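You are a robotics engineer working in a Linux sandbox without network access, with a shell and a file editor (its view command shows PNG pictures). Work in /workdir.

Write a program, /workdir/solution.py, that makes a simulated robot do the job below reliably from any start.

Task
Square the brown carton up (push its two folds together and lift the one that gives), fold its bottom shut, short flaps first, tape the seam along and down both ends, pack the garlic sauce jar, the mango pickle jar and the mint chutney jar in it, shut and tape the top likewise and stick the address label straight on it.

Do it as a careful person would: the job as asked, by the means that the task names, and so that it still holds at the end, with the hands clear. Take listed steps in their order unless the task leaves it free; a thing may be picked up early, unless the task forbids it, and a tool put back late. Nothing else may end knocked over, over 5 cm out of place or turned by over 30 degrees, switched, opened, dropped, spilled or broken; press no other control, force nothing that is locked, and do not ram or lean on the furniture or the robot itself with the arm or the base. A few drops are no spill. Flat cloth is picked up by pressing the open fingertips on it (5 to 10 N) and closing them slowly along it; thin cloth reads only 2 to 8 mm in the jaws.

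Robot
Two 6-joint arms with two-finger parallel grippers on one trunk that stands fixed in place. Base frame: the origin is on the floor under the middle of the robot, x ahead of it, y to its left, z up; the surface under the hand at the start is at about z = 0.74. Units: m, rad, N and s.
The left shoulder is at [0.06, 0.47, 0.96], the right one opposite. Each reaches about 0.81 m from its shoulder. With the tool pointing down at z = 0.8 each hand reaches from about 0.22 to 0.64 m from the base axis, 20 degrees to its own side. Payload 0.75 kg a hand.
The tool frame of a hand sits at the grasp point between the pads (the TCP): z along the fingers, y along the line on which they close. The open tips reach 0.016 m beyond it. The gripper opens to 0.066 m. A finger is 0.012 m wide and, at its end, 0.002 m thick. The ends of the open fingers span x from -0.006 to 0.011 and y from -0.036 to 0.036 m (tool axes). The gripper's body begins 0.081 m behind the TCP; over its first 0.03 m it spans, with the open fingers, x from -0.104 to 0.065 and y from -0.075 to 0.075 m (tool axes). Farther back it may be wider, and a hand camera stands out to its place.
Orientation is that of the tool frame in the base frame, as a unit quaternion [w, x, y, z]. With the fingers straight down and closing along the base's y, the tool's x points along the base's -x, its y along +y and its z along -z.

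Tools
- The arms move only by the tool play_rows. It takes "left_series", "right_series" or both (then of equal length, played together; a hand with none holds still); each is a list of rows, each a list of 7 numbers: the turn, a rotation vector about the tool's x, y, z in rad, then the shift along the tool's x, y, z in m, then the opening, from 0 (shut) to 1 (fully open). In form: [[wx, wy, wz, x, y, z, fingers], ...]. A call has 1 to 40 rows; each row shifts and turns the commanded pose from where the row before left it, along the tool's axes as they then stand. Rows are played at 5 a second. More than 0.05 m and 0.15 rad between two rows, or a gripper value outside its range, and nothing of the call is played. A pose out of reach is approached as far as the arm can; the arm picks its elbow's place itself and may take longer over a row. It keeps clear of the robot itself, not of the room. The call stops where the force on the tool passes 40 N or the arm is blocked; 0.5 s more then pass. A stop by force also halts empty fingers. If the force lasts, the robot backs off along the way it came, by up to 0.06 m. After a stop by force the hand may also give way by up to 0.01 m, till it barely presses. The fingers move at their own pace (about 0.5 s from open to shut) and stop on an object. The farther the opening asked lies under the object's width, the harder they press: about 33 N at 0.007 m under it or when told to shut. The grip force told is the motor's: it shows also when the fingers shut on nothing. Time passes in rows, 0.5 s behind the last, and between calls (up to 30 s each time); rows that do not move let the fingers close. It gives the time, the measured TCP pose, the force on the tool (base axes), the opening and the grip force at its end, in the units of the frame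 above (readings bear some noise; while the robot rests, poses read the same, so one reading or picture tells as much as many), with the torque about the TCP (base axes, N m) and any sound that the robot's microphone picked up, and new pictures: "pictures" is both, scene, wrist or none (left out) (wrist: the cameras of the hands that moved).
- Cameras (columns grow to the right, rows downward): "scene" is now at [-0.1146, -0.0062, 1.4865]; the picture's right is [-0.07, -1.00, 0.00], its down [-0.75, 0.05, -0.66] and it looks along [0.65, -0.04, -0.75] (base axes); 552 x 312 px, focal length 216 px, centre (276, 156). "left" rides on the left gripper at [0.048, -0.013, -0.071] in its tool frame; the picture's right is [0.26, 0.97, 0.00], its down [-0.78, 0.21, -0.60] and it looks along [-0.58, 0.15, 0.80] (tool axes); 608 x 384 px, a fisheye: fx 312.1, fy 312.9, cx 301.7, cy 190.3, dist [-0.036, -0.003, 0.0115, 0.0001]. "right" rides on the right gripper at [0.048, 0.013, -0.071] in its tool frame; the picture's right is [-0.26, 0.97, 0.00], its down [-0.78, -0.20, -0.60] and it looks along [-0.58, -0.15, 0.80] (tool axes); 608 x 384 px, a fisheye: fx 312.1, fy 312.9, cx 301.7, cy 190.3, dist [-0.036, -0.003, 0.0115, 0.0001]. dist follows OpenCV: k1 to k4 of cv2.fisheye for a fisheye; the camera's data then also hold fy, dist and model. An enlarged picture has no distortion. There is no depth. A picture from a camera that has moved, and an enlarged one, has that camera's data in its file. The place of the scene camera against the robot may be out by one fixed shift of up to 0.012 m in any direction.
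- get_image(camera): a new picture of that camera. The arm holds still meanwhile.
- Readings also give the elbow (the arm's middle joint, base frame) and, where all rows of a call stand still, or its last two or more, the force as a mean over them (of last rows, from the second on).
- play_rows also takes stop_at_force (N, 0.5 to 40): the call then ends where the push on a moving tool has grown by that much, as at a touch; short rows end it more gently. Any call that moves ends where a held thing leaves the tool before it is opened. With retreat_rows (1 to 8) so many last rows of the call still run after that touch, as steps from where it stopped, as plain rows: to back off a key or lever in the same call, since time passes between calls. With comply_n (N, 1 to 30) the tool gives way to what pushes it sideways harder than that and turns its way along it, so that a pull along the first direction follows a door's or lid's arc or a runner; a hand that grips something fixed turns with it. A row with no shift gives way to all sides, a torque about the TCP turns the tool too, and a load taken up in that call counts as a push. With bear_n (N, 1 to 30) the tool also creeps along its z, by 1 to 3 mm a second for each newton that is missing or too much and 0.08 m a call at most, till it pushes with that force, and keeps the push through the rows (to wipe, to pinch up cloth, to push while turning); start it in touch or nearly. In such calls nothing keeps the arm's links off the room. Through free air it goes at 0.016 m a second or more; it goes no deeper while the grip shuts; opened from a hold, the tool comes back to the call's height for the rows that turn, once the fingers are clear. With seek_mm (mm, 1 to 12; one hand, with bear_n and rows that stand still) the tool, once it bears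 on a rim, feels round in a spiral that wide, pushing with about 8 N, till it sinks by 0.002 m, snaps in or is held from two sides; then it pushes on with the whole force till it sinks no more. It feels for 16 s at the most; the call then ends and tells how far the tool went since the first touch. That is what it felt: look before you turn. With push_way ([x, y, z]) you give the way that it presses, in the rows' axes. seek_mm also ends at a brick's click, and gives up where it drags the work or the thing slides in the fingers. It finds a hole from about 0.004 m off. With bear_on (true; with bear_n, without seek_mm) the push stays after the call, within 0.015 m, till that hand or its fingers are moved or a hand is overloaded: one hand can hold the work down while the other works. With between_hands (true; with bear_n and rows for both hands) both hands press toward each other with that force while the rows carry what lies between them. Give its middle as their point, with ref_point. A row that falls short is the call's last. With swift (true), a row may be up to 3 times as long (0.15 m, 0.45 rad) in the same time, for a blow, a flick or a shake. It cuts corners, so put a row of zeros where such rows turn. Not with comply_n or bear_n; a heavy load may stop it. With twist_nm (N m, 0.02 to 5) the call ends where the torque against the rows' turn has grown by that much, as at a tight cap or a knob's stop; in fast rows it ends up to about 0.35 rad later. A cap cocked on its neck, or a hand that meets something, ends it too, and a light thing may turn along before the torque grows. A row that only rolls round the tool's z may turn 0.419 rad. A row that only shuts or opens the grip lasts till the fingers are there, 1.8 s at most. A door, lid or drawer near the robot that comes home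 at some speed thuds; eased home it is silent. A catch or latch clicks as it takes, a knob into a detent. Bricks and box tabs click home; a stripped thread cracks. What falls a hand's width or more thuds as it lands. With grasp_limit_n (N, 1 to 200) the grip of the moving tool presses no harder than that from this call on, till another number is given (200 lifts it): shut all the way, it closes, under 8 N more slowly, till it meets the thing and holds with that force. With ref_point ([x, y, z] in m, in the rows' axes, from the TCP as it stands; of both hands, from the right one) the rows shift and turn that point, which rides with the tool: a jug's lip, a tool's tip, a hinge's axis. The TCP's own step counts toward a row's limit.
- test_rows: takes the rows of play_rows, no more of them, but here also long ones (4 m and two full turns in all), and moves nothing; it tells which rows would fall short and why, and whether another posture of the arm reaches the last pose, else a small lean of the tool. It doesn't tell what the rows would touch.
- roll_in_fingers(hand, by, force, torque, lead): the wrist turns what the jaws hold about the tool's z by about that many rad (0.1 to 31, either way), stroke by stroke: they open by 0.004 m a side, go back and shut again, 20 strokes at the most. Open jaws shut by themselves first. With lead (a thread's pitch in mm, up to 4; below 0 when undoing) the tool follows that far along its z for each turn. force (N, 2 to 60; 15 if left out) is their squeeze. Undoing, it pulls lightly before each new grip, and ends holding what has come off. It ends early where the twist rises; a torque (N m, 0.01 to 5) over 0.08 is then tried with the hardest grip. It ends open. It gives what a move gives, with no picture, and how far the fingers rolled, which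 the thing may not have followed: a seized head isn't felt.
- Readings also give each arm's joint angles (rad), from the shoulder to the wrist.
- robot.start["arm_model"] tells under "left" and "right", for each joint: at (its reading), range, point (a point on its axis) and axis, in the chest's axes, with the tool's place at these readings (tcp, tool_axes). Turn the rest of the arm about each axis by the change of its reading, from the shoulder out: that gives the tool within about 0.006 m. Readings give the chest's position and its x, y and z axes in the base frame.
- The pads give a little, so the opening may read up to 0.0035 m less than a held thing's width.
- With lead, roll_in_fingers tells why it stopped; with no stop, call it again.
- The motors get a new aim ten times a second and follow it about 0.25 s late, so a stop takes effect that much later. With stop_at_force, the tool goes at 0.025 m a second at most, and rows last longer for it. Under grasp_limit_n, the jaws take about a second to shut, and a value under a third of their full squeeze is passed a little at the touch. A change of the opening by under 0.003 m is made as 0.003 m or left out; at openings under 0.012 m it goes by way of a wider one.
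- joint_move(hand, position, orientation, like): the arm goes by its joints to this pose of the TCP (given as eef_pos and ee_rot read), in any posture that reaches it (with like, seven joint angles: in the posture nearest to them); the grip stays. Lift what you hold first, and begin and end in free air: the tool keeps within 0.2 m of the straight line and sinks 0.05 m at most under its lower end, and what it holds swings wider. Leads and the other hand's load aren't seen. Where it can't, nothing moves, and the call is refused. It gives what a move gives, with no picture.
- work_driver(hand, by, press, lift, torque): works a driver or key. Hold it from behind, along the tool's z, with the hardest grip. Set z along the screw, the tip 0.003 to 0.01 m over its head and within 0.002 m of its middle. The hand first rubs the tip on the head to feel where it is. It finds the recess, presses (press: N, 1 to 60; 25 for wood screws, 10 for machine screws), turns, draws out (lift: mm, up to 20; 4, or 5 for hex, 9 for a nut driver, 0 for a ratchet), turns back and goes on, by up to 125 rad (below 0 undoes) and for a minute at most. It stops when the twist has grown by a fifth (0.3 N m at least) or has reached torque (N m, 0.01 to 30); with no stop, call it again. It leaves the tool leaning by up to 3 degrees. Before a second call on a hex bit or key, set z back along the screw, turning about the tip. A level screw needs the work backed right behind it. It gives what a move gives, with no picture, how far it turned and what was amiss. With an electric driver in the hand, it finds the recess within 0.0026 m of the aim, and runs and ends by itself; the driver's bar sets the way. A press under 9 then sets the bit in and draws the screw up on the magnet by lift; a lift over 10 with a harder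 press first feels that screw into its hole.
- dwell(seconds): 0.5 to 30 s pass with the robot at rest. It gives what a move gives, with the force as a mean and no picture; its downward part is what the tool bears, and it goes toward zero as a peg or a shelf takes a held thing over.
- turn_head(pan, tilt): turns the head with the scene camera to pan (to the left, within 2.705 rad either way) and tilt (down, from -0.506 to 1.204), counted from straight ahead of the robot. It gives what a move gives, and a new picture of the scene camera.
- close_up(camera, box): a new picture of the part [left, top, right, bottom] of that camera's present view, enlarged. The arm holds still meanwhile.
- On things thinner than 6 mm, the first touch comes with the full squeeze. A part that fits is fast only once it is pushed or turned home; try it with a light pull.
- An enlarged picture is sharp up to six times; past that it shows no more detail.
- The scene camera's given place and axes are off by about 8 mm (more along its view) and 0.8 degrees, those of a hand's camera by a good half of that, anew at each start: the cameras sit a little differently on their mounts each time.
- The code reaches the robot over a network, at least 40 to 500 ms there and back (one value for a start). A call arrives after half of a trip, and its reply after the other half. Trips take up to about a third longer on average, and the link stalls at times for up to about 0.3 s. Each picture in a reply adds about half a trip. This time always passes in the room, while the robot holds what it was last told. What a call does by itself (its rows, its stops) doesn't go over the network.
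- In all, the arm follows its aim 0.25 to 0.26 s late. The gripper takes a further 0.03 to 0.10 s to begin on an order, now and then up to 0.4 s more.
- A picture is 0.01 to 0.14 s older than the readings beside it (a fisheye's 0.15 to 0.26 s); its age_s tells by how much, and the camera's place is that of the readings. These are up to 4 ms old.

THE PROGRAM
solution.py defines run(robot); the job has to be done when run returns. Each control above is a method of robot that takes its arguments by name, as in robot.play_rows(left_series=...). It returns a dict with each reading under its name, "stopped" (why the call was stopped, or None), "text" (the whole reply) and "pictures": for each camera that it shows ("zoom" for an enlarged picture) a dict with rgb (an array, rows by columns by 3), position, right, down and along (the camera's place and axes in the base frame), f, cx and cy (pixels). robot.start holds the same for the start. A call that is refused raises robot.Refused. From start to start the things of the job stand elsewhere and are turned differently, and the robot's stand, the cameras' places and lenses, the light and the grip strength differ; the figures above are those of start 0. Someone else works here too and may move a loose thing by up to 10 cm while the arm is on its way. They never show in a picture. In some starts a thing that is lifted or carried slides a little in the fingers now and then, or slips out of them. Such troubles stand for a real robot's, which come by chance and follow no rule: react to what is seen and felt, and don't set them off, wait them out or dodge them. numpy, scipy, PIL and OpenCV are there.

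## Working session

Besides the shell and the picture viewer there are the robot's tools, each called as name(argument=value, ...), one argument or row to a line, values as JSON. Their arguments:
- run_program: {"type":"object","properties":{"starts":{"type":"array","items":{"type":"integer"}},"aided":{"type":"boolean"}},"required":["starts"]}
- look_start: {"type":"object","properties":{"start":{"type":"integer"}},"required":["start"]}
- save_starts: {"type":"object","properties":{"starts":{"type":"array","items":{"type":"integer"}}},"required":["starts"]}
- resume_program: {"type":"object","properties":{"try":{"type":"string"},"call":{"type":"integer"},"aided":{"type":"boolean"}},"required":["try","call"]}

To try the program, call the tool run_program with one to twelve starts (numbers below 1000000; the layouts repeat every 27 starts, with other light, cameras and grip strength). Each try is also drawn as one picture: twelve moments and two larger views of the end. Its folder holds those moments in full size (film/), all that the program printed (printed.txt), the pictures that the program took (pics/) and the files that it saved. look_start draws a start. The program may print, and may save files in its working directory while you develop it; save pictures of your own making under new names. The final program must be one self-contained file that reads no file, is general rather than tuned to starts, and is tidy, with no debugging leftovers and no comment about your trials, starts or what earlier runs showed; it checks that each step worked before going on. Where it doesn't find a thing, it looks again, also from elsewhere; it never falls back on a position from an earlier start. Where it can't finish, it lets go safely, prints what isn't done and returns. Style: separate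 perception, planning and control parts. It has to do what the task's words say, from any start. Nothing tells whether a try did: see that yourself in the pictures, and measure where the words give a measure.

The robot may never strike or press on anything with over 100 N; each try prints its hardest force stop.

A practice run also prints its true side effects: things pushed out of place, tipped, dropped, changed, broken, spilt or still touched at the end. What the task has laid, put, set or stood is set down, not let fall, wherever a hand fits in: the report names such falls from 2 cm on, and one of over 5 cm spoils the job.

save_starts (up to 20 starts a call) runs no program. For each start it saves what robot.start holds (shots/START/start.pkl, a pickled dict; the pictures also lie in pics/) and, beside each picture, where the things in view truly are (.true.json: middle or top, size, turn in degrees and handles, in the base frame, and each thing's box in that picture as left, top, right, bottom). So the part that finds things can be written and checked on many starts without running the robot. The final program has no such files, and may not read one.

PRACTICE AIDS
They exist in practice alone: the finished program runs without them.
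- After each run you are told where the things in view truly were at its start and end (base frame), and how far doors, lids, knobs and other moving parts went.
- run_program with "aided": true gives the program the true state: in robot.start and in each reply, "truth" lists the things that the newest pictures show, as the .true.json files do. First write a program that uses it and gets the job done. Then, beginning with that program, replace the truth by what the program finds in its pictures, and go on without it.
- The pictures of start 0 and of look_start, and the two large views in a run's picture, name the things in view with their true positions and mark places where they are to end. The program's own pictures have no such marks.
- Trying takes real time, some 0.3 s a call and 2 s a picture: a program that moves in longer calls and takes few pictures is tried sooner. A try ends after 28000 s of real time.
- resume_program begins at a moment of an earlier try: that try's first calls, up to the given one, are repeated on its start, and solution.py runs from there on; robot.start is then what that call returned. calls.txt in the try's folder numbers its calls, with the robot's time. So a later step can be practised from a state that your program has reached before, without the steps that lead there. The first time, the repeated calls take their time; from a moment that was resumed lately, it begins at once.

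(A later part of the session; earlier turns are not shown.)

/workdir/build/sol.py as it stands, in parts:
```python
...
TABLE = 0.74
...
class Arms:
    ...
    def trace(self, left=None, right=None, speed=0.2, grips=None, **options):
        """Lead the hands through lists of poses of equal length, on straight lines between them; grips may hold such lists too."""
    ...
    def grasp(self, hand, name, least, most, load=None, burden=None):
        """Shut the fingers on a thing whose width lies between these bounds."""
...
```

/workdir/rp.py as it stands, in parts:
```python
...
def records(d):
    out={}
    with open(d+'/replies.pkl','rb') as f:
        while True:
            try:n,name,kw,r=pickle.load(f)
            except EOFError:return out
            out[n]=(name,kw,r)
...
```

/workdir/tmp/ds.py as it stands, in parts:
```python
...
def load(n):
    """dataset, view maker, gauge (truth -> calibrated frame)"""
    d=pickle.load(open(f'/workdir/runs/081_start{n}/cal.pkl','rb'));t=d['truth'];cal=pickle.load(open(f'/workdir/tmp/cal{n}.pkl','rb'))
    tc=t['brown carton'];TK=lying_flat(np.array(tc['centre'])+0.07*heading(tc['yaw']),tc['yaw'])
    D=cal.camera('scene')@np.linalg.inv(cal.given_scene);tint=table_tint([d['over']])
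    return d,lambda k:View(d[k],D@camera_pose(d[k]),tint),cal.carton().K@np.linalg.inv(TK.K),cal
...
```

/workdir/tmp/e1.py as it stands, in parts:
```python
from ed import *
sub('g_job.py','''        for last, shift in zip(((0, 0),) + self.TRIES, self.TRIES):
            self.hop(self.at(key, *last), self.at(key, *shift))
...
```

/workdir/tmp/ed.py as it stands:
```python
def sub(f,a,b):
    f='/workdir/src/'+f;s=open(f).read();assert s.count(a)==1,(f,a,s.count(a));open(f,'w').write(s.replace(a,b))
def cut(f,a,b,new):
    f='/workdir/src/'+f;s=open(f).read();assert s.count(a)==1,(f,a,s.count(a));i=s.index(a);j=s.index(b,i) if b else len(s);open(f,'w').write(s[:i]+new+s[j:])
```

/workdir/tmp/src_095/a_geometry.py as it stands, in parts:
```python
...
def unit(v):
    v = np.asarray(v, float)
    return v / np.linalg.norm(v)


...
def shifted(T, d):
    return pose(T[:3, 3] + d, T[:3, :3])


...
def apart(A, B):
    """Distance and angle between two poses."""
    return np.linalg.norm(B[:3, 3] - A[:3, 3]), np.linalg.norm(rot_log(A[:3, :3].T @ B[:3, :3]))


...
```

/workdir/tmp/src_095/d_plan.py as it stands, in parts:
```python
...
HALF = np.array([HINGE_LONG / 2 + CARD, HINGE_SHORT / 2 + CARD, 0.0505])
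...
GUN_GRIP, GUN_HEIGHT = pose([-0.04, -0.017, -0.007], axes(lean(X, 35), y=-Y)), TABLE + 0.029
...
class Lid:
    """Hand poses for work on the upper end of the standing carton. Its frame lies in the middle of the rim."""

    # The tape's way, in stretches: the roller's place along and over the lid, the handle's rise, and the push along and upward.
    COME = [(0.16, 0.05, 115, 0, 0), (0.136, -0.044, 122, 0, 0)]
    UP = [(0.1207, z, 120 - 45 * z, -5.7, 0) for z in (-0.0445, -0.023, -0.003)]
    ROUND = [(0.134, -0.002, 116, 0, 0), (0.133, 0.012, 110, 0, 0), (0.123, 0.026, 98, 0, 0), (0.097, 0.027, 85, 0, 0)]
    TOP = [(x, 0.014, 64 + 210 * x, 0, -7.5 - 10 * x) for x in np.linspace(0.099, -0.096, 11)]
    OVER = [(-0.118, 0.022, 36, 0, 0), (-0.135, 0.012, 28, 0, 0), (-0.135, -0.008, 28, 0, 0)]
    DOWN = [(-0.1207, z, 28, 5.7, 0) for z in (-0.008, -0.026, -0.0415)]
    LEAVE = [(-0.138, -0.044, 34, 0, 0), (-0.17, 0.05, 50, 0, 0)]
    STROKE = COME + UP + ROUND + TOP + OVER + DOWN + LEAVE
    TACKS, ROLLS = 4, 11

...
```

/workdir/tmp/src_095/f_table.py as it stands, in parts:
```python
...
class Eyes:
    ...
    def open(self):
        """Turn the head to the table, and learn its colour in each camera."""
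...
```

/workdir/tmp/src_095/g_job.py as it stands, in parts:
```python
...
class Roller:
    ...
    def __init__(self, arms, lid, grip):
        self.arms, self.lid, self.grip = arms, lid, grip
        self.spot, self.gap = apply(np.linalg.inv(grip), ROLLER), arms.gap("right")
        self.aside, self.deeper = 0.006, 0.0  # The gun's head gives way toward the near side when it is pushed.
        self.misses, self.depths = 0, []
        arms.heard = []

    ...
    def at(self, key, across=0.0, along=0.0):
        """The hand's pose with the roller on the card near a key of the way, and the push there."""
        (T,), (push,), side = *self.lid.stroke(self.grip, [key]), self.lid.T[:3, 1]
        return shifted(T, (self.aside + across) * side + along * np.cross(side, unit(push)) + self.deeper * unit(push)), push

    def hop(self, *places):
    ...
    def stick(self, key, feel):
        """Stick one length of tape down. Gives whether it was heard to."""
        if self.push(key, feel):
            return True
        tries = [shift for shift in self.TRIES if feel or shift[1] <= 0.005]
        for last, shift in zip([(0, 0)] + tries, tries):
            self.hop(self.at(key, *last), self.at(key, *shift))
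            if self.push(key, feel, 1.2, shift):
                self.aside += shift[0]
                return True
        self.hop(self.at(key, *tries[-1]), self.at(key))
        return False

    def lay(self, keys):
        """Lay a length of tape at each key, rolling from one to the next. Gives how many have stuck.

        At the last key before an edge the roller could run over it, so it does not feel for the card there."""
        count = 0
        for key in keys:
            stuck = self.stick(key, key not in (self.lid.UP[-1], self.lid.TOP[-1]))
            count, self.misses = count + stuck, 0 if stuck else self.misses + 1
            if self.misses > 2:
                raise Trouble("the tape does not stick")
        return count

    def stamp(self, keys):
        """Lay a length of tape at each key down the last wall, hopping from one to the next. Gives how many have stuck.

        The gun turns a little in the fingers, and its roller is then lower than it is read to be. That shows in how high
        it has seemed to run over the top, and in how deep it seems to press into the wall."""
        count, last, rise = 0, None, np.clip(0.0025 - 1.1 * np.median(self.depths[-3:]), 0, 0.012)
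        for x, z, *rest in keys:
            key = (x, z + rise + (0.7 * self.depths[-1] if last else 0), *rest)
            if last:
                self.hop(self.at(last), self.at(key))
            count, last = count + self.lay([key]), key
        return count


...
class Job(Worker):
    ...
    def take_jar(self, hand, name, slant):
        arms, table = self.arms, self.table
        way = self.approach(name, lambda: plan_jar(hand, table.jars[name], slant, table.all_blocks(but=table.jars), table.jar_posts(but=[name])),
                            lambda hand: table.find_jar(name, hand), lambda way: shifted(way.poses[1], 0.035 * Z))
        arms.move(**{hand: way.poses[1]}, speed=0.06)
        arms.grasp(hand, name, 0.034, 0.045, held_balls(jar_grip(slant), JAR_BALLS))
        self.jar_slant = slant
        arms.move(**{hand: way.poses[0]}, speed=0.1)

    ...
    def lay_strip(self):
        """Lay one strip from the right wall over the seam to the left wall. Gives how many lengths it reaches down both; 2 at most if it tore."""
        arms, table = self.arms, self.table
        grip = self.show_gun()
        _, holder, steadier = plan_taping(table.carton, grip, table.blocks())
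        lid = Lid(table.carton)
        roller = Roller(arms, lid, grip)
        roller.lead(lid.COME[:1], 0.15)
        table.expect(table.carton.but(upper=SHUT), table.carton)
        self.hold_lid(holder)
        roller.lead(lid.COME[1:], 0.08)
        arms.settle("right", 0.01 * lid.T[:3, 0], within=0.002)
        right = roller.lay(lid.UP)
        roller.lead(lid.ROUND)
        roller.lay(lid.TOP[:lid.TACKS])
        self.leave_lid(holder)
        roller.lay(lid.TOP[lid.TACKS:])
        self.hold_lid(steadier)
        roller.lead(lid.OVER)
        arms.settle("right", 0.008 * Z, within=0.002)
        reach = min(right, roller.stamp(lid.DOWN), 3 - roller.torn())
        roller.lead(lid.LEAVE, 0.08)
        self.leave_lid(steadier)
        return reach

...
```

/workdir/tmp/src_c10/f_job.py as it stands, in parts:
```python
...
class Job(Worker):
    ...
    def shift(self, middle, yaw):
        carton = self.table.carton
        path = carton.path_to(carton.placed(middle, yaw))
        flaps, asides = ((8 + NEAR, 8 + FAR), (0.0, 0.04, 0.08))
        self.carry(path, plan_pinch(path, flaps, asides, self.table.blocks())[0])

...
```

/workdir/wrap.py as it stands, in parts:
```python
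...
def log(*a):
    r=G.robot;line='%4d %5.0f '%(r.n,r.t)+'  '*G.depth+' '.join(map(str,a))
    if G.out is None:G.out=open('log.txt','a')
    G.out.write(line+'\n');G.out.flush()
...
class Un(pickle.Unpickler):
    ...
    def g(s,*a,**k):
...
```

```bash
cd /workdir; grep -H "has slipped" runs/08[5-9]_*/log.txt runs/09*/log.txt | cut -c6-130; python3 - <<'E'
import sys;sys.path.insert(0,'/workdir')
from rp import *
R=records('/workdir/runs/095_start334')
for k in range(303,310):
    r=R[k][2];print(k,R[k][0],r['right_eef_pos'],r['right_finger_gap'],r['right_grasp_force'],[t['centre'] for t in r.get('truth',[]) if 'mint' in t['name']])
A=np.load('/workdir/tmp/d3.npy')
for run in (94,95):
  for w in (0,1):
    m=(A[:,0]==run)&(A[:,4]==121)&((A[:,3]>45)==w);print(run,w,'%.1f %.1f'%(A[m,10].mean(),A[m,10].std()))
E
grep -h "grasp .* jar" runs/09[345]*/log.txt | sed 's/.*grasp \([a-z]*\).*gap \([0-9.]*\).*/\1 \2/' | sort | awk '{print $1,substr($2,1,5)}' | uniq -c; cat src/f_table.py
```

```text
085_start242/log.txt: 648  1250 PRINT Trouble in taping the bottom: the tape gun has slipped out of the right hand
086_start217/log.txt: 339   705 PRINT Trouble in taping the bottom: the tape gun has slipped out of the right hand
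086_start223/log.txt: 553  1219 PRINT Trouble in taping the top: the tape gun has slipped out of the right hand
093_start272/log.txt: 301   582 PRINT Trouble in taping the bottom: the tape gun has slipped out of the right hand
093_start288/log.txt: 258   548 PRINT Trouble in taping the bottom: the tape gun has slipped out of the right hand
094_start300/log.txt: 546  1053 PRINT Trouble in taping the top: the tape gun has slipped out of the right hand
094_start304/log.txt: 548  1033 PRINT Trouble in taping the top: the tape gun has slipped out of the right hand
094_start314/log.txt: 550  1130 PRINT Trouble in packing the jars: the garlic sauce jar has slipped out of the right hand
095_start304/log.txt: 194   366 PRINT Trouble in taping the bottom: the tape gun has slipped out of the right hand
095_start309/log.txt: 306   581 PRINT Trouble in packing the jars: the garlic sauce jar has slipped out of the right hand
303 play_rows [0.2631, 0.0011, 0.841] 0.0659 0.1 [[0.265, -0.001, 0.773]]
304 play_rows [0.2635, 0.0015, 0.8355] 0.0659 0.0 [[0.265, -0.001, 0.773]]
     41 left 0.039
     27 left 0.040
     16 left 0.041
      8 left 0.042
      3 right 0.038
     50 right 0.039
     14 right 0.040
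     16 right 0.041
      8 right 0.042
      6 right 0.043
      3 right 0.044
from e_see import *

# ======================================================================
# Perception: the cameras and the table
# ======================================================================

class Eyes:
    """Takes pictures, and gives them as views from where the cameras truly are."""

    def __init__(self, robot, arms):
        self.robot, self.arms = robot, arms
        self.calibration = self.lens = self.tint = None

    def open(self):
        """Turn the head to the table, and learn its colour in each camera."""
        start = self.robot.start
        mounts = {h: np.linalg.inv(read_pose(start, h)) @ camera_pose(start["pictures"][h]) for h in HANDS}
        pictures = {"scene": self.arms.take(self.robot.turn_head(pan=-0.1, tilt=0.9))["pictures"]["scene"]}
        self.calibration = Calibration(mounts, camera_pose(pictures["scene"]))
        pictures.update({h: self._picture(h) for h in HANDS})
        self.lens = {name: View(picture, None, 0.0) for name, picture in pictures.items()}
        pictures["scene"] = self._picture("scene", *WHOLE_TABLE)
        self.tint = {name: table_tint([picture]) for name, picture in pictures.items()}

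    def joints(self, name):
        return None if name == "scene" else self.arms.read_joints(name)

    def place(self, name):
        return self.calibration.camera(name, self.joints(name))

    def _picture(self, name, point=None, half=None):
        if point is None or name != "scene":
            return self.arms.take(self.robot.get_image(camera=name))["pictures"][name]
        lens, T = self.lens[name], self.place(name)
        size = np.array(lens.rgb.shape[1::-1])
        reach = np.minimum(half * lens.f[0] / np.linalg.norm(point - T[:3, 3]) * size / size[0], size / 2)
        centre = np.clip(lens.project(point, T), reach, size - reach)
        box = np.clip(np.r_[centre - reach, centre + reach], 0, np.r_[size, size])
        return self.arms.take(self.robot.close_up(camera=name, box=box.tolist()))["pictures"]["zoom"]

    def look(self, name, point=None, half=None):
        """A view through a camera; through the scene camera, of this much to either side of a point."""
        picture = self._picture(name, point, half)
        given = self.calibration.given_scene if name == "scene" else camera_pose(picture)
        return View(picture, self.place(name) @ np.linalg.inv(given) @ camera_pose(picture), self.tint[name])


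WHOLE_TABLE = (np.array([0.48, -0.08, 0.76]), 0.85)
BOARD_SIZE, LABEL_HEIGHT = np.array([0.23, 0.11, 0.009]), 0.075
UNSEEN = [standing([0.7, 0], 0, [1.0, 2.4, 0.11]), standing([0.9, -0.1], 0, [0.6, 0.9, 0.28])]
CLUTTER = [standing([0.7, 0.8], 0, [0.5, 0.7, 0.04]), standing([0.7, -1.0], 0, [1.0, 0.7, 0.05]), standing([1.0, 0], 0, [0.44, 2.4, 0.14])]


class Table:
    """Where the things on the table were last seen."""

    def __init__(self, eyes):
        self.eyes = eyes
        self.edge = self.carton = self.gun = self.label = self.board = self.leaflet = None
        self.jars, self.packed = {}, []
        self.perhaps = []

    # ---- as obstacles

    def jar_posts(self, but=()):
        return [jar_post(foot) for name, foot in self.jars.items() if name not in (*but, *self.eyes.arms.held())]

    def blocks(self, but=()):
        """Blocks round all things but the carton, those named and those in the hands."""
        blocks = CLUTTER + self.jar_posts(but)
        if "board" not in but:
            blocks.append(standing(self.board[:3, 3], yaw_of(self.board[:3, 0]), BOARD_SIZE))
        blocks.append(Block(self.leaflet @ pose([0.0965, 0, 0.121], rot(Y, 30)), [0.046, 0.42, 0.306]))
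        feeder = apply(self.label, [0.033 if "label" in but else 0.021, 0, 0])
        blocks.append(standing(feeder, yaw_of(self.label[:3, 0]), [0.118 if "label" in but else 0.142, 0.12, LABEL_HEIGHT - 0.004 * ("label" in but)]))
        if "tape gun" not in (*but, *self.eyes.arms.held()):
            blocks += gun_blocks(self.gun)
        return blocks

    def all_blocks(self, but=()):
        return UNSEEN if self.carton is None else self.blocks(but) + [self.carton.block()]

    # ---- finding things

    def locate(self, look, T, within, turn):
        """The pose of a thing that was within this distance and turn of T. If it is not seen there, look wider, and from the hands."""
        for camera, reach in (("scene", within), ("scene", within + 0.15), ("left", within + 0.15), ("right", within + 0.15)):
            U = look.find(self.eyes.look(camera, T[:3, 3], max(1.9 * (look.size + reach), 0.2)), T, reach, turn)
            if U is not None and camera == "scene" and reach > 0.05:
                closer = look.find(self.eyes.look(camera, U[:3, 3], max(1.6 * look.size, 0.2)), U, 0.03, 7)
                U = U if closer is None else closer
            if U is not None:
                return U
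        raise Trouble(f"the {look.name} is not to be seen")

    def survey(self):
        """Find everything, knowing only which part of the table each thing is kept on."""
        view = self.eyes.look("scene", *WHOLE_TABLE)
        self.edge = find_edge(view)

        def anywhere(look, middle, within, turn):
            T = pose(middle, np.eye(3))
            U = look.find(view, T, within, turn)
            return self.locate(look, T, within, turn) if U is None else self.locate(look, U, 0.03, 7)

        self.leaflet = anywhere(LEAFLET_LOOK, [0.7, -0.1, TABLE], 0.25, 35)
        self.gun = anywhere(GUN_LOOK, [0.47, -0.44, GUN_HEIGHT], 0.22, 56)
        self.label = anywhere(LABEL_LOOK, [0.54, 0.23, TABLE + LABEL_HEIGHT], 0.22, 56)
        self.jars = {name: anywhere(look, [0.38, 0.24, TABLE + BOARD_SIZE[2]], 0.25, 0)[:3, 3] for name, look in JAR_LOOKS.items()}
        feet = np.array(list(self.jars.values()))
        row = np.linalg.svd(feet - feet.mean(axis=0))[2][0]
        self.board = pose([*feet.mean(axis=0)[:2], TABLE], rot(Z, yaw_of(row)))
        self.carton = lying_flat([0.45, -0.1], -90)
        self.find_carton(0.3, 60, sure=0.3)

    def ground(self, point):
        """The spot under a point where a jar would stand."""
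        on_board = (np.abs(apply(np.linalg.inv(self.board), point)[:2]) < BOARD_SIZE[:2] / 2).all()
        return np.array([point[0], point[1], TABLE + BOARD_SIZE[2] * on_board])

    def find_jar(self, name, hand=None):
        """Find a jar again, through a hand's camera if that sees it. Gives how far it was from where it was thought to be."""
        old = self.jars[name]
        foot = find_lid(self.eyes.look(hand), old) if hand else None
        if foot is None:
            foot = self.locate(JAR_LOOKS[name], pose(old, np.eye(3)), 0.03, 0)[:3, 3]
            if self.ground(foot)[2] != old[2]:
                foot = self.locate(JAR_LOOKS[name], pose(self.ground(foot), np.eye(3)), 0.03, 0)[:3, 3]
        self.jars[name] = foot
        return float(np.linalg.norm(self.jars[name] - old))

    def note_jar(self, name, foot):
        """Note where a jar has been stood, on the table or in the carton."""
        self.jars[name] = foot
        if (np.abs(apply(np.linalg.inv(self.carton.K), foot)) < HALF).all():
            self.packed.append(name)
            del self.jars[name]

    def jar_stands(self, foot, hand):
        """Whether a hand's camera sees a jar stand on this spot."""
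        return find_lid(self.eyes.look(hand), foot) is not None

    def spots(self):
        """Spots between the arms where a jar can stand, on the table or on the board."""
        grid = np.array([self.ground([x, y, 0]) for x in np.arange(self.edge + 0.045, 0.5, 0.02) for y in np.arange(-0.1, 0.13, 0.02)])
        beyond = (np.abs(apply(np.linalg.inv(self.board), grid)[:, :2]) - BOARD_SIZE[:2] / 2).max(axis=1)
        return grid[np.abs(beyond) > JAR_RADIUS + 0.008]

    def find_gun(self, hand=None):
        old = self.gun
        U = GUN_LOOK.find(self.eyes.look(hand), old, 0.04, 7) if hand else None
        self.gun = self.locate(GUN_LOOK, old, 0.03, 35) if U is None else U
        return float(np.linalg.norm(apply(self.gun, GUN_GRIP[:3, 3]) - apply(old, GUN_GRIP[:3, 3])))

    def label_at(self, place, within=0.03, turn=7):
        """The label's pose if the scene camera sees it near this place, or None."""
        return LABEL_LOOK.find(self.eyes.look("scene", place[:3, 3], 0.2), place, within, turn)

    def find_label(self, hand):
        """Find the label again. The hand's camera sees it edge on, and can only tell that it is still there."""
        old, seen = self.label, self.label_at(self.label)
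        if seen is not None or LABEL_LOOK.find(self.eyes.look(hand), old, 0.04, 7) is None:
            self.label = self.locate(LABEL_LOOK, old, 0.03, 35) if seen is None else seen
        return float(np.linalg.norm(apply(self.label, LABEL_PINCH) - apply(old, LABEL_PINCH)))

    def expect(self, carton, *others):
        """Note how the carton is going to be, and how else it may turn out."""
        self.carton, self.perhaps = carton, others

    def find_carton(self, within=0.05, turn=28, sure=0.72):
        """Find the carton again, within this distance and turn of a state that it is expected in, till so much of its outline matches."""
        states, matches = [self.carton, *self.perhaps], [(None, 0.0)]
        for camera, reach, swing in (("scene", within, turn), ("scene", within + 0.15, 90), ("left", 0.2, 90), ("right", 0.2, 90)):
            view = self.view_of_carton(None, camera, 1.8 * max(reach - 0.05, 0))
            found = [search_carton(view, state, reach, np.linspace(-swing, swing, 2 * (swing // 7) + 1)) for state in states]
            found = [c for c, score in sorted(found, key=lambda f: -f[1])[:3] if score > 0.4]
            if found and camera == "scene" and reach > 0.05:
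                view = self.view_of_carton(found[0])
            matches += [match_carton(view, c) for c in found]
            carton, share = max(matches, key=lambda match: match[1])
            if share > (sure if (camera, reach) == ("scene", within) else 0.7 * sure):
                return self.expect(carton)
        raise Trouble("the carton is not to be seen as it should be")

    def find_all(self):
        for name in self.jars:
            self.find_jar(name)
        self.find_gun()
        self.find_carton()

    def view_of_carton(self, carton=None, camera="scene", more=0.0):
        carton = carton or self.carton
        return self.eyes.look(camera, carton.middle(), 1.35 * np.linalg.norm(carton.block().half) + more)

    def carton_is_still(self):
        """Whether what the hands leave to be seen of the carton is where it was."""
        carton, share = fit_carton(self.view_of_carton(), self.carton, 0.008)
        return share > 0.25 and alike(carton.K, self.carton.K)

    def find_grip(self, grip):
        """How the gun lies in the right hand, which took it with this grip."""
        hand = self.eyes.arms.pose("right")
        seen, share = fit_grip(self.eyes.look("scene", (hand @ np.linalg.inv(grip))[:3, 3], 0.3), hand, grip)
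        if share < 0.25:
            raise Trouble("the tape gun is not to be seen in the hand")
        return seen

    def seam_is_taped(self):
        """Whether the lid is more orange all along its seam than beside it."""
        view, lid = self.view_of_carton(), Lid(self.carton)

        def orange(ys):
            points = np.array([[[x, y, CARD / 2] for y in np.r_[ys, -ys]] for x in np.linspace(0.097, -0.097, 11)])
            return np.median(view.sample(view.tint[..., 1], view.project(apply(lid.T, points))), axis=1)

        on_tape = np.linspace(0.007, 0.017, 5)
        return bool((orange(on_tape) - orange(on_tape + 0.028) > 0.3).all())

    def confirm_label(self, place):
        """See that the label lies straight at this place on the carton."""
        seen = self.label_at(place, 0.04, 21)
        if seen is None or not alike(seen, pose(seen[:3, 3], place[:3, :3]), 1.4):
            raise Trouble("the label is not seen to lie straight on the carton")Traceback (most recent call last):
  File "<stdin>", line 5, in <module>
KeyError: 'right_eef_pos'
```

```bash
cd /workdir; python3 - <<'E'
import sys;sys.path.insert(0,'/workdir')
from rp import *
import glob
R=records('/workdir/runs/095_start334')
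for k in range(305,310):
    r=R[k][2]
    if 'right_eef_pos' in r:print(k,R[k][0],r['right_eef_pos'],r['right_finger_gap'],r['right_grasp_force'],[t['centre'] for t in r.get('truth',[]) if 'mint' in t['name']])
A=np.load('/workdir/tmp/d3.npy')
for run in (94,95):
  for w in (0,1):
    m=(A[:,0]==run)&(A[:,4]==121)&((A[:,3]>45)==w);print(run,w,'%.1f %.1f'%(A[m,10].mean(),A[m,10].std()))
for d in glob.glob('/workdir/runs/0[89]*/log.txt'):
    L=open(d).read().split('\n')
    for i,l in enumerate(L):
        if 'has slipped' in l:
            n=int(l.split()[0]);g=[x for x in L[:i] if ' grasp ' in x][-1]
            try:R=records(d[:-8]);r=R[n-1][2];r0=R[int(g.split()[0])][2]
            except Exception as e:print(d,e);continue
            print(d[14:26],l[-50:-25],'dt',r['time_s']-r0['time_s'],np.round(np.subtract(r['right_eef_pos'],r0['right_eef_pos']),3),[x[x.index('TRUE'):] for x in L[i:i+9] if ('find_gun' if 'gun' in l else 'find_jar') in x and 'TRUE' in x][:1])
E
```

```text
306 play_rows [0.2634, 0.0012, 0.8005] 0.0659 0.2 [[0.265, -0.001, 0.773]]
307 play_rows [0.2634, 0.0014, 0.7997] 0.0452 32.5 [[0.265, -0.001, 0.773]]
308 play_rows [0.2633, 0.0012, 0.7995] 0.0659 0.0 [[0.265, -0.001, 0.773]]
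309 play_rows [0.2633, 0.0008, 0.7994] 0.0659 0.1 [[0.265, -0.001, 0.773]]
94 0 -2.5 3.0
94 1 -6.3 2.2
95 0 4.9 2.7
95 1 -1.8 2.3
093_start288 om: the tape gun has slip dt 2.3999999999999773 [0.001 0.001 0.084] ['TRUE (418 -532 769) y14.0 tilt0 ']
093_start272 om: the tape gun has slip dt 2.6000000000000227 [-0.    -0.     0.111] ['TRUE (515 -526 769) y19.0 tilt0 ']
086_start217 om: the tape gun has slip dt 2.6000000000000227 [ 0.004 -0.     0.11 ] ['TRUE (456 -539 769) y20.0 tilt0 ']
085_start242 om: the tape gun has slip dt 58.200000000000045 [-0.055  0.447  0.33 ] []
094_start314 garlic sauce jar has slip dt 2.3999999999998636 [-0.001 -0.002  0.091] ['TRUE (301 -27 773) y-121.0 tilt0 ']
095_start309 garlic sauce jar has slip dt 4.199999999999932 [ 0.047 -0.093  0.206] ['TRUE (403 16 773) y91.0 tilt0 ']
095_start304 om: the tape gun has slip dt 2.5 [0.003 0.003 0.113] ['TRUE (402 -401 769) y-4.0 tilt0 ']
094_start304 op: the tape gun has slip dt 2.400000000000091 [0.003 0.003 0.108] ['TRUE (444 -369 769) y5.0 tilt0 ']
086_start223 op: the tape gun has slip dt 2.7000000000000455 [0.003 0.003 0.114] ['TRUE (402 -377 769) y-15.0 tilt0 ']
094_start300 op: the tape gun has slip dt 2.3999999999998636 [0.001 0.    0.085] ['TRUE (450 -390 769) y-11.0 tilt0 ']
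```

```bash
cd /workdir; sed -n 1,30p src/e_see.py; sed -n '/^class Look/,/^def find_edge/p' src/e_see.py; sed -n 120,232p src/d_plan.py; sed -n 362,405p src/d_plan.py
```

```text
from d_plan import *

# ======================================================================
# Perception: pictures
# ======================================================================

# Tints: the logarithms of red over green and of green over blue, less those of the table.
GREEN_TABLE, WHITE, BROWN, ORANGE, RED = (0.0, 0.0), (0.15, -0.06), (0.34, 0.26), (0.52, 0.8), (1.14, 0.05)
LIDS = {"garlic sauce jar": (0.37, 0.96), "mango pickle jar": (1.39, 0.11), "mint chutney jar": (-0.51, 0.43)}


def camera_pose(picture):
    R = np.column_stack([picture["right"], picture["down"], picture["along"]])
    return pose(picture["position"], Rotation.from_matrix(R).as_matrix())


def log_colours(rgb):
    return np.log(cv2.GaussianBlur(np.asarray(rgb, np.float32), (0, 0), 0.7) + 6)


def table_tint(pictures):
    """The table's colour for one camera: the greenest of what fills much of these pictures."""
    log = np.vstack([log_colours(picture["rgb"])[::3, ::3].reshape(-1, 3) for picture in pictures])
    ratios = log[:, :2] - log[:, 1:]
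    lit = ratios[(log[:, 1] > 4.2) & (ratios[:, 1] > -0.05)]
    tint = np.median(lit[lit[:, 0] <= np.percentile(lit[:, 0], 12)], axis=0)
    return np.median(lit[np.abs(lit - tint).sum(axis=1) < 0.08], axis=0)


class View:
class Look:
    """How a thing looks: its convex pieces in its own frame, and the mask of a view that shows them."""

    def __init__(self, name, pieces, mask, turns=True, share=0.5):
        self.name, self.pieces, self.mask, self.turns, self.share = name, pieces, mask, turns, share
        self.size = np.abs(np.vstack(pieces)).max()

    def sights(self, view):
        mask = self.mask(view)
        return [Sight(view, Hull(corners), mask, dark_hides=False) for corners in self.pieces]

    def find(self, view, T, within, turn):
        """Its pose within this distance and this turn of T, or None."""
        turns = np.linspace(-turn, turn, 2 * (turn // 7) + 1) if self.turns else [0]
        U, score = search(view, self.mask(view), self.pieces, T, turns, within)
        if score < 0.4:
            return None
        U, fit = fit_on_level(self.sights(view), U)
        return None if fit.share < self.share else U if self.turns else pose(U[:3, 3], T[:3, :3])


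def closed(mask, size):
    return cv2.morphologyEx(mask, cv2.MORPH_CLOSE, np.ones((size, size), np.uint8))


JAR_LOOKS = {name: Look(name, [drum((0, 0), 0.02, 0.0525, JAR_HEIGHT)], lambda view, tint=tint: view.like(tint, 0.4), turns=False)
             for name, tint in LIDS.items()}
GUN_ROLLER, GUN_HANDLE = drum(ROLLER[:2], 0.012, -0.024, 0.024), rounded([-0.088, -0.017, 0], (0.129, 0.0205, 0.032), 0.004)
GUN_LOOK = Look("tape gun", [drum((0.0375, 0.0075), 0.037, 0.0228, 0.023), GUN_HANDLE], View.red)
LABEL_LOOK = Look("address label", [brick((0, 0, 0), (*LABEL, 0.0002))], lambda view: closed(view.white(), 5))
LEAFLET_LOOK = Look("leaflet", [np.array([[x, y, z] for x, z in ((0, 0), (0.153, 0.265)) for y in (-0.21, 0.21)])],
                    lambda view: closed(view.white(0.86), int(view.f[0] * 0.065)), share=0.15)


def find_lid(view, foot, within=0.02):
    """The foot of a jar that stands within this distance of a spot, or None. From close by a lid glares, so this goes by its edge."""
    t = np.linspace(0, 2 * np.pi, 40, endpoint=False)
    rim, log = np.column_stack([np.cos(t), np.sin(t), 0 * t]), log_colours(view.rgb)
    for reach, step in ((within, 0.0015), (0.0015, 0.0003)):
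        grid = np.arange(-reach, reach + step / 2, step)
        feet = foot + np.array([[x, y, 0] for x in grid for y in grid])
        inner, outer = (view.sample(log, view.project(feet[:, None] + JAR_HEIGHT * Z + radius * rim)) for radius in (0.0183, 0.0207))
        across, along = (np.linalg.norm(inner - other, axis=2) for other in (outer, np.roll(inner, 1, axis=1)))
        score = (np.tanh(across / 0.3) - np.tanh(along / 0.6)).mean(axis=1)
        foot = feet[score.argmax()]
    return foot if score.max() > 0.55 else None


def fit_grip(view, hand, grip):
    """The hand's pose on the gun that it took with this grip and that has drooped since, and the share of the outline that is found."""
    sights = [Sight(view, Hull(GUN_ROLLER), view.like(ORANGE, 0.35), dark_hides=False), Sight(view, Hull(GUN_HANDLE), view.red())]

    def fit(droop):
        def build(x):
            return shifted(hand @ np.linalg.inv(drooped(grip, droop + 6 * x[0])), 0.001 * x[1:])[None], view.T

        return Fit(sights, build, 4, narrowing(view, hand[:3, 3], 0.012))

    best = max(map(fit, (0, 6, 12, 18, 24)), key=lambda f: f.matched)
    return np.linalg.inv(best.poses[0]) @ hand, best.share


def find_edge(view):


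# The gun's frame lies in its middle: x from the handle to the nose, z from its side plate to its roll.
ROLLER, GUN_WEIGHT = np.array([0.1415, -0.0505, 0.0]), 4.5
GUN_BALLS = np.array([[0.035 + 0.03 * np.cos(t), 0.008 + 0.03 * np.sin(t), 0, 0.031] for t in np.radians(np.arange(0, 360, 60))]
                     + [[0.1415, -0.0505, z, 0.014] for z in (-0.016, 0.016)] + [[0.105, -0.035, z, 0.02] for z in (-0.012, 0.012)]
                     + [[x, -0.017, 0, 0.018] for x in (-0.05, -0.08, -0.11, -0.14)])
GUN_GRIP, GUN_HEIGHT = pose([-0.04, -0.017, -0.007], axes(lean(X, 35), y=-Y)), TABLE + 0.029


def drooped(grip, angle):
    """The grip after the gun's head has sunk by this angle round the line between the fingers."""
    return turned(grip, rot(Y, -angle), grip[:3, 3])


def gun_blocks(gun):
    """Blocks round the roll, the handle and the nose of the gun as it lies."""
    yaw = yaw_of(gun[:3, 0])
    return [Post(apply(gun, [0.035, 0.008, TABLE - GUN_HEIGHT]), 0.056, 0.052), standing(apply(gun, [-0.088, -0.017, 0]), yaw, [0.13, 0.022, 0.046]),
            standing(apply(gun, [0.115, -0.04, 0]), yaw, [0.08, 0.045, 0.058])]


JAR_RADIUS, JAR_HEIGHT = 0.024, 0.066
JAR_BALLS = np.array([[0, 0, z, JAR_RADIUS] for z in (0.018, 0.046)])


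def jar_grip(slant):
    """The tool's pose over a jar's foot when it holds the lid."""
    return put([0, 0, 0.008], (JAR_HEIGHT - 0.014) * Z, axes(lean(-X, slant), x=X))


def jar_post(foot):
    return Post(foot, JAR_RADIUS, JAR_HEIGHT)


def held_balls(grip, balls):
    return np.column_stack([apply(np.linalg.inv(grip), balls[:, :3]), balls[:, 3]])


# ======================================================================
# Planning: the hands' ways
# ======================================================================

class Way:
    """A joint path for one hand and how good it is: 1 with room and ease to spare, under 0 if it cannot be taken."""

    def __init__(self, hand, poses, path, opening, load, merit, note):
        self.hand, self.poses, self.path, self.merit, self.note = hand, poses, path, merit, note
        self.grips = list(np.broadcast_to(opening, len(poses)))
        self.balls = [arm_balls(hand, q, g, load) for q, g in zip(path, self.grips)]

    def begins_like(self, other):
        return np.abs(self.path[0] - other.path[0]).max() < 0.2


def find_ways(hand, choices, opening, blocks, work=None, load=None, tight=None):
    """Ways for (poses, cost, note) choices, the best first.

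    For each pose, work holds blocks that only fingers and load may touch, and tight holds blocks that the fingers pass closely."""
    ways = []
    for poses, cost, note in choices:
        for path in joint_paths(hand, poses):
            merit = min(min(ease(hand, q) for q in path) / 0.25, 1.0)
            if merit < 0:
                continue
            way = Way(hand, poses, path, opening, load, merit, note)
            gaps = [room_gap(np.vstack(way.balls), blocks)] + [own_gap(hand, b) for b in way.balls]
            for i, balls in enumerate(way.balls):
                gaps.append(0.01 + room_gap(balls[FINGERS:FINGERS + len(HAND_BALLS)], [TABLE_TOP] + (work[i] if work else [])))
                gaps.append(3 * room_gap(balls[:FINGERS], tight[i] if tight else []))
            way.merit = min(merit, min(gaps) / 0.03)
            if way.merit > 0:
                way.merit -= cost
                ways.append(way)
    return best_first(ways)


def best_first(ways):
    return sorted(ways, key=lambda w: -w.merit)


def best_way(ways, what, like=None):
    """The best of these ways; one that begins as another way does is favoured."""
    if not ways:
        raise Trouble(f"no hand finds a way to {what}")
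    return max(ways, key=lambda way: way.merit + 0.4 * (like is not None and way.begins_like(like)))


def best_pair(choices, most=12):
    """Of pairs of lists of left and right ways, the best two ways that keep the arms apart when they are taken in step."""
    best = None
    for a, b in itertools.chain(*(itertools.product(lefts[:most], rights[:most]) for lefts, rights in choices)):
        merit = min(a.merit, b.merit) + 0.2 * max(a.merit, b.merit)
        if best is None or merit > best[0]:
            gap = min(ball_gap(p, q) for p, q in zip(a.balls, b.balls))
            merit += min(gap / 0.03 - 1, 0)
            if gap > 0 and (best is None or merit > best[0]):
                best = (merit, a, b)
    if best is None:
        raise Trouble("the hands find no way round the carton")
    return best[1:]


def way_beside(ways, balls):
    """The best of these ways that keeps clear of the other arm's balls."""
    for way in ways:
        way.merit += min(ball_gap(np.vstack(way.balls), balls) / 0.03 - 1, 0)
    ways = [way for way in best_first(ways) if ball_gap(np.vstack(way.balls), balls) > 0.005]
    if not ways:
        raise Trouble("the hands are in each other's way")
    return ways[0]


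    return best_first(ways)


def plan_jar(hand, foot, slant, blocks, beside=()):
    """Ways down to a jar that stands, or is to stand, on this spot, beside other jars."""
    choices = []
    for turn in range(0, 360, 15):
        T = pose(foot, rot(Z, turn)) @ jar_grip(slant)
        choices.append(([shifted(T, 0.09 * Z), T], 0.001 * abs(rot_log(T[:3, :3].T @ axes(-Z, x=SHOULDER[hand] - foot))[2]), turn))
    return find_ways(hand, choices, 1.0, blocks, [list(beside)] * 2, tight=[beside] * 2)


def plan_packing(carton, blocks, spot=None, held_at=None):
    """The right hand's ways down to three spots in the carton, or to one of them. Near the ends, the jar is tipped to make room for the hand."""
    poses, halves = carton.panels()
    walls = [Block(poses[i], 2 * halves[i]) for i in (0, 1, 2, 3, 8, 9, 10, 11)]
    ways, packed = [], []
    for i, (x, y, side) in enumerate(((0.0, 0.034, -1), (0.05, 0.033, 1), (-0.05, 0.033, 1))):
        foot, choices = np.array([x, side * y, CARD * (1.5 if x else 0.5) - HALF[2]]), []
        slants = () if spot not in (i, None) else (held_at,) if held_at else (16, 20, 24)
        for turn, slant, tip in itertools.product((20, 25, 30) if x else (-20, -10, 0, 10, 20), slants, (6, 10) if x else (0,)):
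            J = carton.K @ pose(foot, rot(Y, -tip * np.sign(x)) @ rot(Z, -side * (90 + turn * (np.sign(x) or 1))))
            T = J @ jar_grip(slant)
            room = min(room_gap(hand_balls(shifted(T, h * Z), 0.9), walls) for h in (0, 0.02, 0.04, 0.06))
            choices.append(([shifted(T, h * Z) for h in (0.19, 0.1, 0.0)], 0.01 * tip - 100 * room, (slant, apply(carton.K, foot), round(room, 4), turn, tip)))
        ways += find_ways("right", choices, 0.9, blocks, [packed] * 3, tight=[packed] * 3)[:1]
        packed = packed + [jar_post(apply(carton.K, foot))]
    if len(ways) < (3 if spot is None else 1):
        raise Trouble("the hand cannot reach into the carton")
    return ways


def plan_relay(spots, slant, blocks):
    """Of these spots, a free one where the left hand can stand a jar and the right hand can take it at this slant."""
    spots = [p for p in spots if room_gap(np.array([[*(p + 0.02 * Z), JAR_RADIUS]]), blocks) > 0.03]
    best = (0.0, None)
    for p in sorted(spots, key=lambda p: max(np.linalg.norm(p - s) for s in SHOULDER.values()))[:25]:
        best = max(best, (merit_of(lambda: plan_jar("left", p, 20, blocks)[:1], lambda: plan_jar("right", p, slant, blocks)[:1]), p), key=lambda b: b[0])
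        if best[0] > 0.7:
            break
    if best[1] is None:
        raise Trouble("there is no spot where a jar can change hands")
    return best[1]
```

```bash
cd /workdir/tmp; cat > e2.py <<'E'
from ed import *
sub('g_job.py','''        tries = [shift for shift in self.TRIES if feel or shift[1] <= 0.005]
''','''        tries = [(across, along - 0.005 * (not feel)) for across, along in self.TRIES]
''')
sub('g_job.py','''        self.aside, self.deeper = 0.006, 0.0  # The gun's head gives way toward the near side when it is pushed.
        self.misses, self.depths = 0, []
''','''        self.aside = 0.0035 + 0.024 * apart(grip, GUN_GRIP)[1]  # The gun's head gives way sideways, the more the slacker the grip is.
        self.deeper, self.slope, self.misses, self.depths = 0.0, 0.0, 0, []
''')
sub('g_job.py','''        self.deeper = 0.0
        self.arms.trace(right=[shifted(T, self.aside''','''        self.deeper = self.slope = 0.0
        self.arms.trace(right=[shifted(T, self.aside''')
sub('g_job.py','''        return shifted(T, (self.aside + across) * side + along * np.cross(side, unit(push)) + self.deeper * unit(push)), push
''','''        forward = (along + self.slope * self.deeper) * np.cross(side, unit(push))
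        return shifted(T, (self.aside + across) * side + forward + self.deeper * unit(push)), push
''')
sub('g_job.py','''    def lay(self, keys):
        """Lay a length of tape at each key, rolling from one to the next. Gives how many have stuck.

        At the last key before an edge the roller could run over it, so it does not feel for the card there."""
        count = 0
        for key in keys:
            stuck = self.stick(key, key not in (self.lid.UP[-1], self.lid.TOP[-1]))
''','''    def lay(self, keys, to_edge=False):
        """Lay a length of tape at each key, rolling from one to the next. Gives how many have stuck.

        At the last key before an edge the roller could run over it, so it does not feel for the card there."""
        count = 0
        for key in keys:
            stuck = self.stick(key, not (to_edge and key is keys[-1]))
''')
cut('g_job.py','''    def stamp(self, keys):''','''        count, last, rise = 0, None''','''    def climb(self, keys):
        """Lay tape up the first wall. Gives how many lengths have stuck.

        The gun turns a little in the fingers as it is pushed. Its roller then seems to press into the wall, and is lower
        than it is read to be; so it is, too, when the arm is raised for a carton that stands on its flaps."""
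        self.slope, rise = 0.75, 0.06 * (self.lid.T[2, 3] - TABLE - 2 * HALF[2])
        return self.lay([(x, z + rise, *rest) for x, z, *rest in keys], to_edge=True)

    def stamp(self, keys):
        """Lay tape down the last wall, hopping from key to key. Gives how many lengths have stuck.

        How far the gun has turned shows in how high the roller has seemed to run over the top, and how deep in this wall."""
''')
sub('g_job.py',"right = roller.lay(lid.UP)","right = roller.climb(lid.UP)")
sub('g_job.py',"roller.lay(lid.TOP[lid.TACKS:])","roller.lay(lid.TOP[lid.TACKS:], to_edge=True)")
sub('d_plan.py',"for z in (-0.0445, -0.023, -0.003)]","for z in (-0.044, -0.0265, -0.007)]")
sub('g_job.py',"arms.grasp(hand, name, 0.034, 0.045,","arms.grasp(hand, name, 0.034, 0.047,")
E
python3 e2.py; cd ..; python3 build.py; cat > tmp/unused.py <<'E'
import ast,re,collections
s=open('/workdir/build/sol.py').read();t=ast.parse(s)
words=collections.Counter(re.findall(r'[A-Za-z_]\w*',s))
for n in ast.walk(t):
    if isinstance(n,(ast.FunctionDef,ast.ClassDef)) and words[n.name]<2:print('def',n.name)
    if isinstance(n,ast.Name) and isinstance(n.ctx,ast.Store) and words[n.id]<2:print('name',n.id)
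    if isinstance(n,ast.Attribute) and isinstance(n.ctx,ast.Store) and len(re.findall(r'\.'+n.attr+r'\b',s))<2:print('attr',n.attr)
    if isinstance(n,ast.FunctionDef):
        loads={x.id for x in ast.walk(n) if isinstance(x,ast.Name) and isinstance(x.ctx,ast.Load)}
        for a in [x.arg for x in n.args.args]+[x.id for x in ast.walk(n) if isinstance(x,ast.Name) and isinstance(x.ctx,ast.Store)]:
            if a not in loads and a not in('self','_'):print('unused',n.name,a)
print(max(map(len,s.split('\n'))),sum(len(l)>150 for l in s.split('\n')))
E
python3 tmp/unused.py; cat src/a_geometry.py
```

```text
2795 lines
unused ease hand
name RED
167 12
import contextlib
import functools
import itertools
import re

import cv2
import numpy as np
from scipy.optimize import least_squares
from scipy.spatial.transform import Rotation

# ======================================================================
# Geometry
# ======================================================================

X, Y, Z = np.eye(3)
CORNERS = np.array(list(itertools.product((-1, 1), repeat=3)), float)
HANDS = ("left", "right")
OTHER = {"left": "right", "right": "left"}


class Trouble(Exception):
    """A step could not be done."""


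class Halted(Trouble):
    """The arms were stopped on their way."""


class Slipped(Halted):
    """A hand has lost what it held."""


def unit(v):
    v = np.asarray(v, float)
    return v / np.linalg.norm(v)


def level(v):
    """The horizontal unit vector under v."""
    return unit([v[0], v[1], 0.0])


def rot(axis, degrees):
    return Rotation.from_rotvec(unit(axis) * np.radians(degrees)).as_matrix()


def rot_exp(v):
    return Rotation.from_rotvec(np.asarray(v, float)).as_matrix()


def rot_log(R):
    return Rotation.from_matrix(R).as_rotvec()


def heading(degrees):
    return rot(Z, degrees) @ X


def yaw_of(v):
    return float(np.degrees(np.arctan2(v[1], v[0])))


def pose(p, R):
    T = np.eye(4)
    T[:3, :3], T[:3, 3] = R, p
    return T


def axes(z, y=None, x=None):
    """Tool axes with the fingers along z, and y or x as near as can be to the one given."""
    z = unit(z)
    if y is None:
        y = np.cross(z, x)
    y = np.asarray(y, float)
    y = unit(y - z * (y @ z))
    return np.column_stack([np.cross(y, z), y, z])


def lean(toward, degrees):
    """A finger direction that points down and, by this angle, toward a level direction."""
    t = np.radians(degrees)
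    return np.asarray(toward) * np.sin(t) - Z * np.cos(t)


def put(spot, point, R):
    """The tool pose with axes R that brings a spot of the tool to a point of the room."""
    return pose(np.asarray(point) - R @ np.asarray(spot, float), R)


def apply(T, p):
    return np.asarray(p, float) @ T[:3, :3].T + T[:3, 3]


def shifted(T, d):
    return pose(T[:3, 3] + d, T[:3, :3])


def turned(T, R, about):
    return pose(about + R @ (T[:3, 3] - about), R @ T[:3, :3])


def blend(A, B, t):
    turn = rot_log(A[:3, :3].T @ B[:3, :3])
    return pose(A[:3, 3] + (B[:3, 3] - A[:3, 3]) * t, A[:3, :3] @ rot_exp(turn * t))


def apart(A, B):
    """Distance and angle between two poses."""
    return np.linalg.norm(B[:3, 3] - A[:3, 3]), np.linalg.norm(rot_log(A[:3, :3].T @ B[:3, :3]))


def alike(A, B, times=1.0):
    """Whether two poses are within a centimetre and a tenth of a radian of each other, or so many times that."""
    distance, angle = apart(A, B)
    return distance < 0.01 * times and angle < 0.1 * times


# ======================================================================
# Arm model
# ======================================================================

SHOULDER = {"left": np.array([0.06, 0.47, 0.96]), "right": np.array([0.06, -0.47, 0.96])}
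MIRROR = {"left": -1.0, "right": 1.0}
UPPER_ARM, FOREARM, HAND_LENGTH, ELBOW_SET = 0.3059, 0.300, 0.1997, np.arctan2(0.06, 0.3)
JOINT_LOW = np.array([-3.054, -1.815, 0.035, -3.054, -1.8326, -3.054])
JOINT_HIGH = np.array([3.054, 1.2217, 3.106, 3.054, 2.199, 3.054])
JOINT_STIFFNESS = np.array([300.0, 350.0, 380.0, 90.0, 90.0, 15.0])
JAW = 0.066
TIP = 0.016


def _rz(a):
    c, s = np.cos(a), np.sin(a)
    return np.array([[c, -s, 0], [s, c, 0], [0, 0, 1]])


def _ry(a):
    c, s = np.cos(a), np.sin(a)
    return np.array([[c, 0, s], [0, 1, 0], [-s, 0, c]])


def links(hand, q):
    """Elbow, wrist and tool pose at the joint angles q."""
    m = MIRROR[hand]
    waist = _rz(m * q[0])
    elbow = SHOULDER[hand] + waist @ _ry(q[1] + ELBOW_SET)[:, 2] * UPPER_ARM
    fore = waist @ _ry(q[1] + q[2])
    wrist = elbow + fore[:, 2] * FOREARM
    R = fore @ _rz(m * q[3]) @ _ry(q[4]) @ _rz(m * q[5])
    return elbow, wrist, pose(wrist + R[:, 2] * HAND_LENGTH, R)


def forward(hand, q):
    return links(hand, q)[2]


def postures(hand, T):
    """The joint angles that reach a pose: wrist bent forward first, then backward."""
    m = MIRROR[hand]
    d = T[:3, 3] - T[:3, 2] * HAND_LENGTH - SHOULDER[hand]
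    reach = np.linalg.norm(d)
    if not 0.12 < reach < UPPER_ARM + FOREARM - 0.002:
        return []
    waist, pitch = np.arctan2(d[1], d[0]), np.arctan2(np.hypot(d[0], d[1]), d[2])
    upper = pitch - np.arccos((UPPER_ARM**2 + reach**2 - FOREARM**2) / (2 * UPPER_ARM * reach))
    fore = pitch + np.arccos((FOREARM**2 + reach**2 - UPPER_ARM**2) / (2 * FOREARM * reach))
    M = (_rz(waist) @ _ry(fore)).T @ T[:3, :3]
    return [np.array([m * waist, upper - ELBOW_SET, fore - upper + ELBOW_SET,
                      m * np.arctan2(s * M[1, 2], s * M[0, 2]), s * np.arccos(np.clip(M[2, 2], -1, 1)),
                      m * np.arctan2(s * M[2, 1], -s * M[2, 0])]) for s in (1, -1)]


def inverse(hand, T, near):
    """The joint angles for a pose that follow on from the angles near, or None."""
    found = postures(hand, T)
    for q in found:
        q[[3, 5]] += 2 * np.pi * np.round((near - q)[[3, 5]] / (2 * np.pi))
    return min(found, key=lambda q: np.abs(q - near).sum(), default=None)


def drawn_in(hand, T, most=0.02):
    """A pose that is just out of reach, drawn toward the shoulder till it is in reach."""
    d = T[:3, 3] - T[:3, 2] * HAND_LENGTH - SHOULDER[hand]
    return shifted(T, -unit(d) * np.clip(np.linalg.norm(d) - (UPPER_ARM + FOREARM - 0.003), 0, most))


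def within_limits(q, margin=0.09):
    return q is not None and (q > JOINT_LOW + margin).all() and (q < JOINT_HIGH - margin).all()


def joint_lag(hand, q):
    """How far the soft joints rest from their command: the sag, and half the friction band."""
    m = MIRROR[hand]
    elbow, wrist, T = links(hand, q)
    out = _rz(m * q[0])[:, 0]
    upper, fore, tool = (elbow - SHOULDER[hand]) @ out, (wrist - elbow) @ out, T[:3, 2] @ out
    frame = _rz(m * q[0]) @ _ry(q[1] + q[2])
    weight = np.cross(T[:3, 2], -Z)
    sag = [0.0, 2 + 66 * upper + 42 * fore + 4 * tool, 4.0,
           6 * m * weight @ frame[:, 2], 6 * weight @ (frame @ _rz(m * q[3]))[:, 1], 0.0]
    band = [3.0, 10.4 + 28 * upper + 15.7 * fore, 7.5, 3.3, 4.6, 3.4]
    return np.array(sag) * 1e-3, np.array(band) * 1e-3


def jacobian(hand, q, spot=(0, 0, 0)):
    """How a spot of the tool shifts (first three rows) and the tool turns with each joint."""
    T, columns = forward(hand, q), []
    for d in np.eye(6) * 1e-5:
        U = forward(hand, q + d)
        columns.append(np.r_[apply(U, spot) - apply(T, spot), rot_log(U[:3, :3] @ T[:3, :3].T)])
    return np.column_stack(columns) / 1e-5
```

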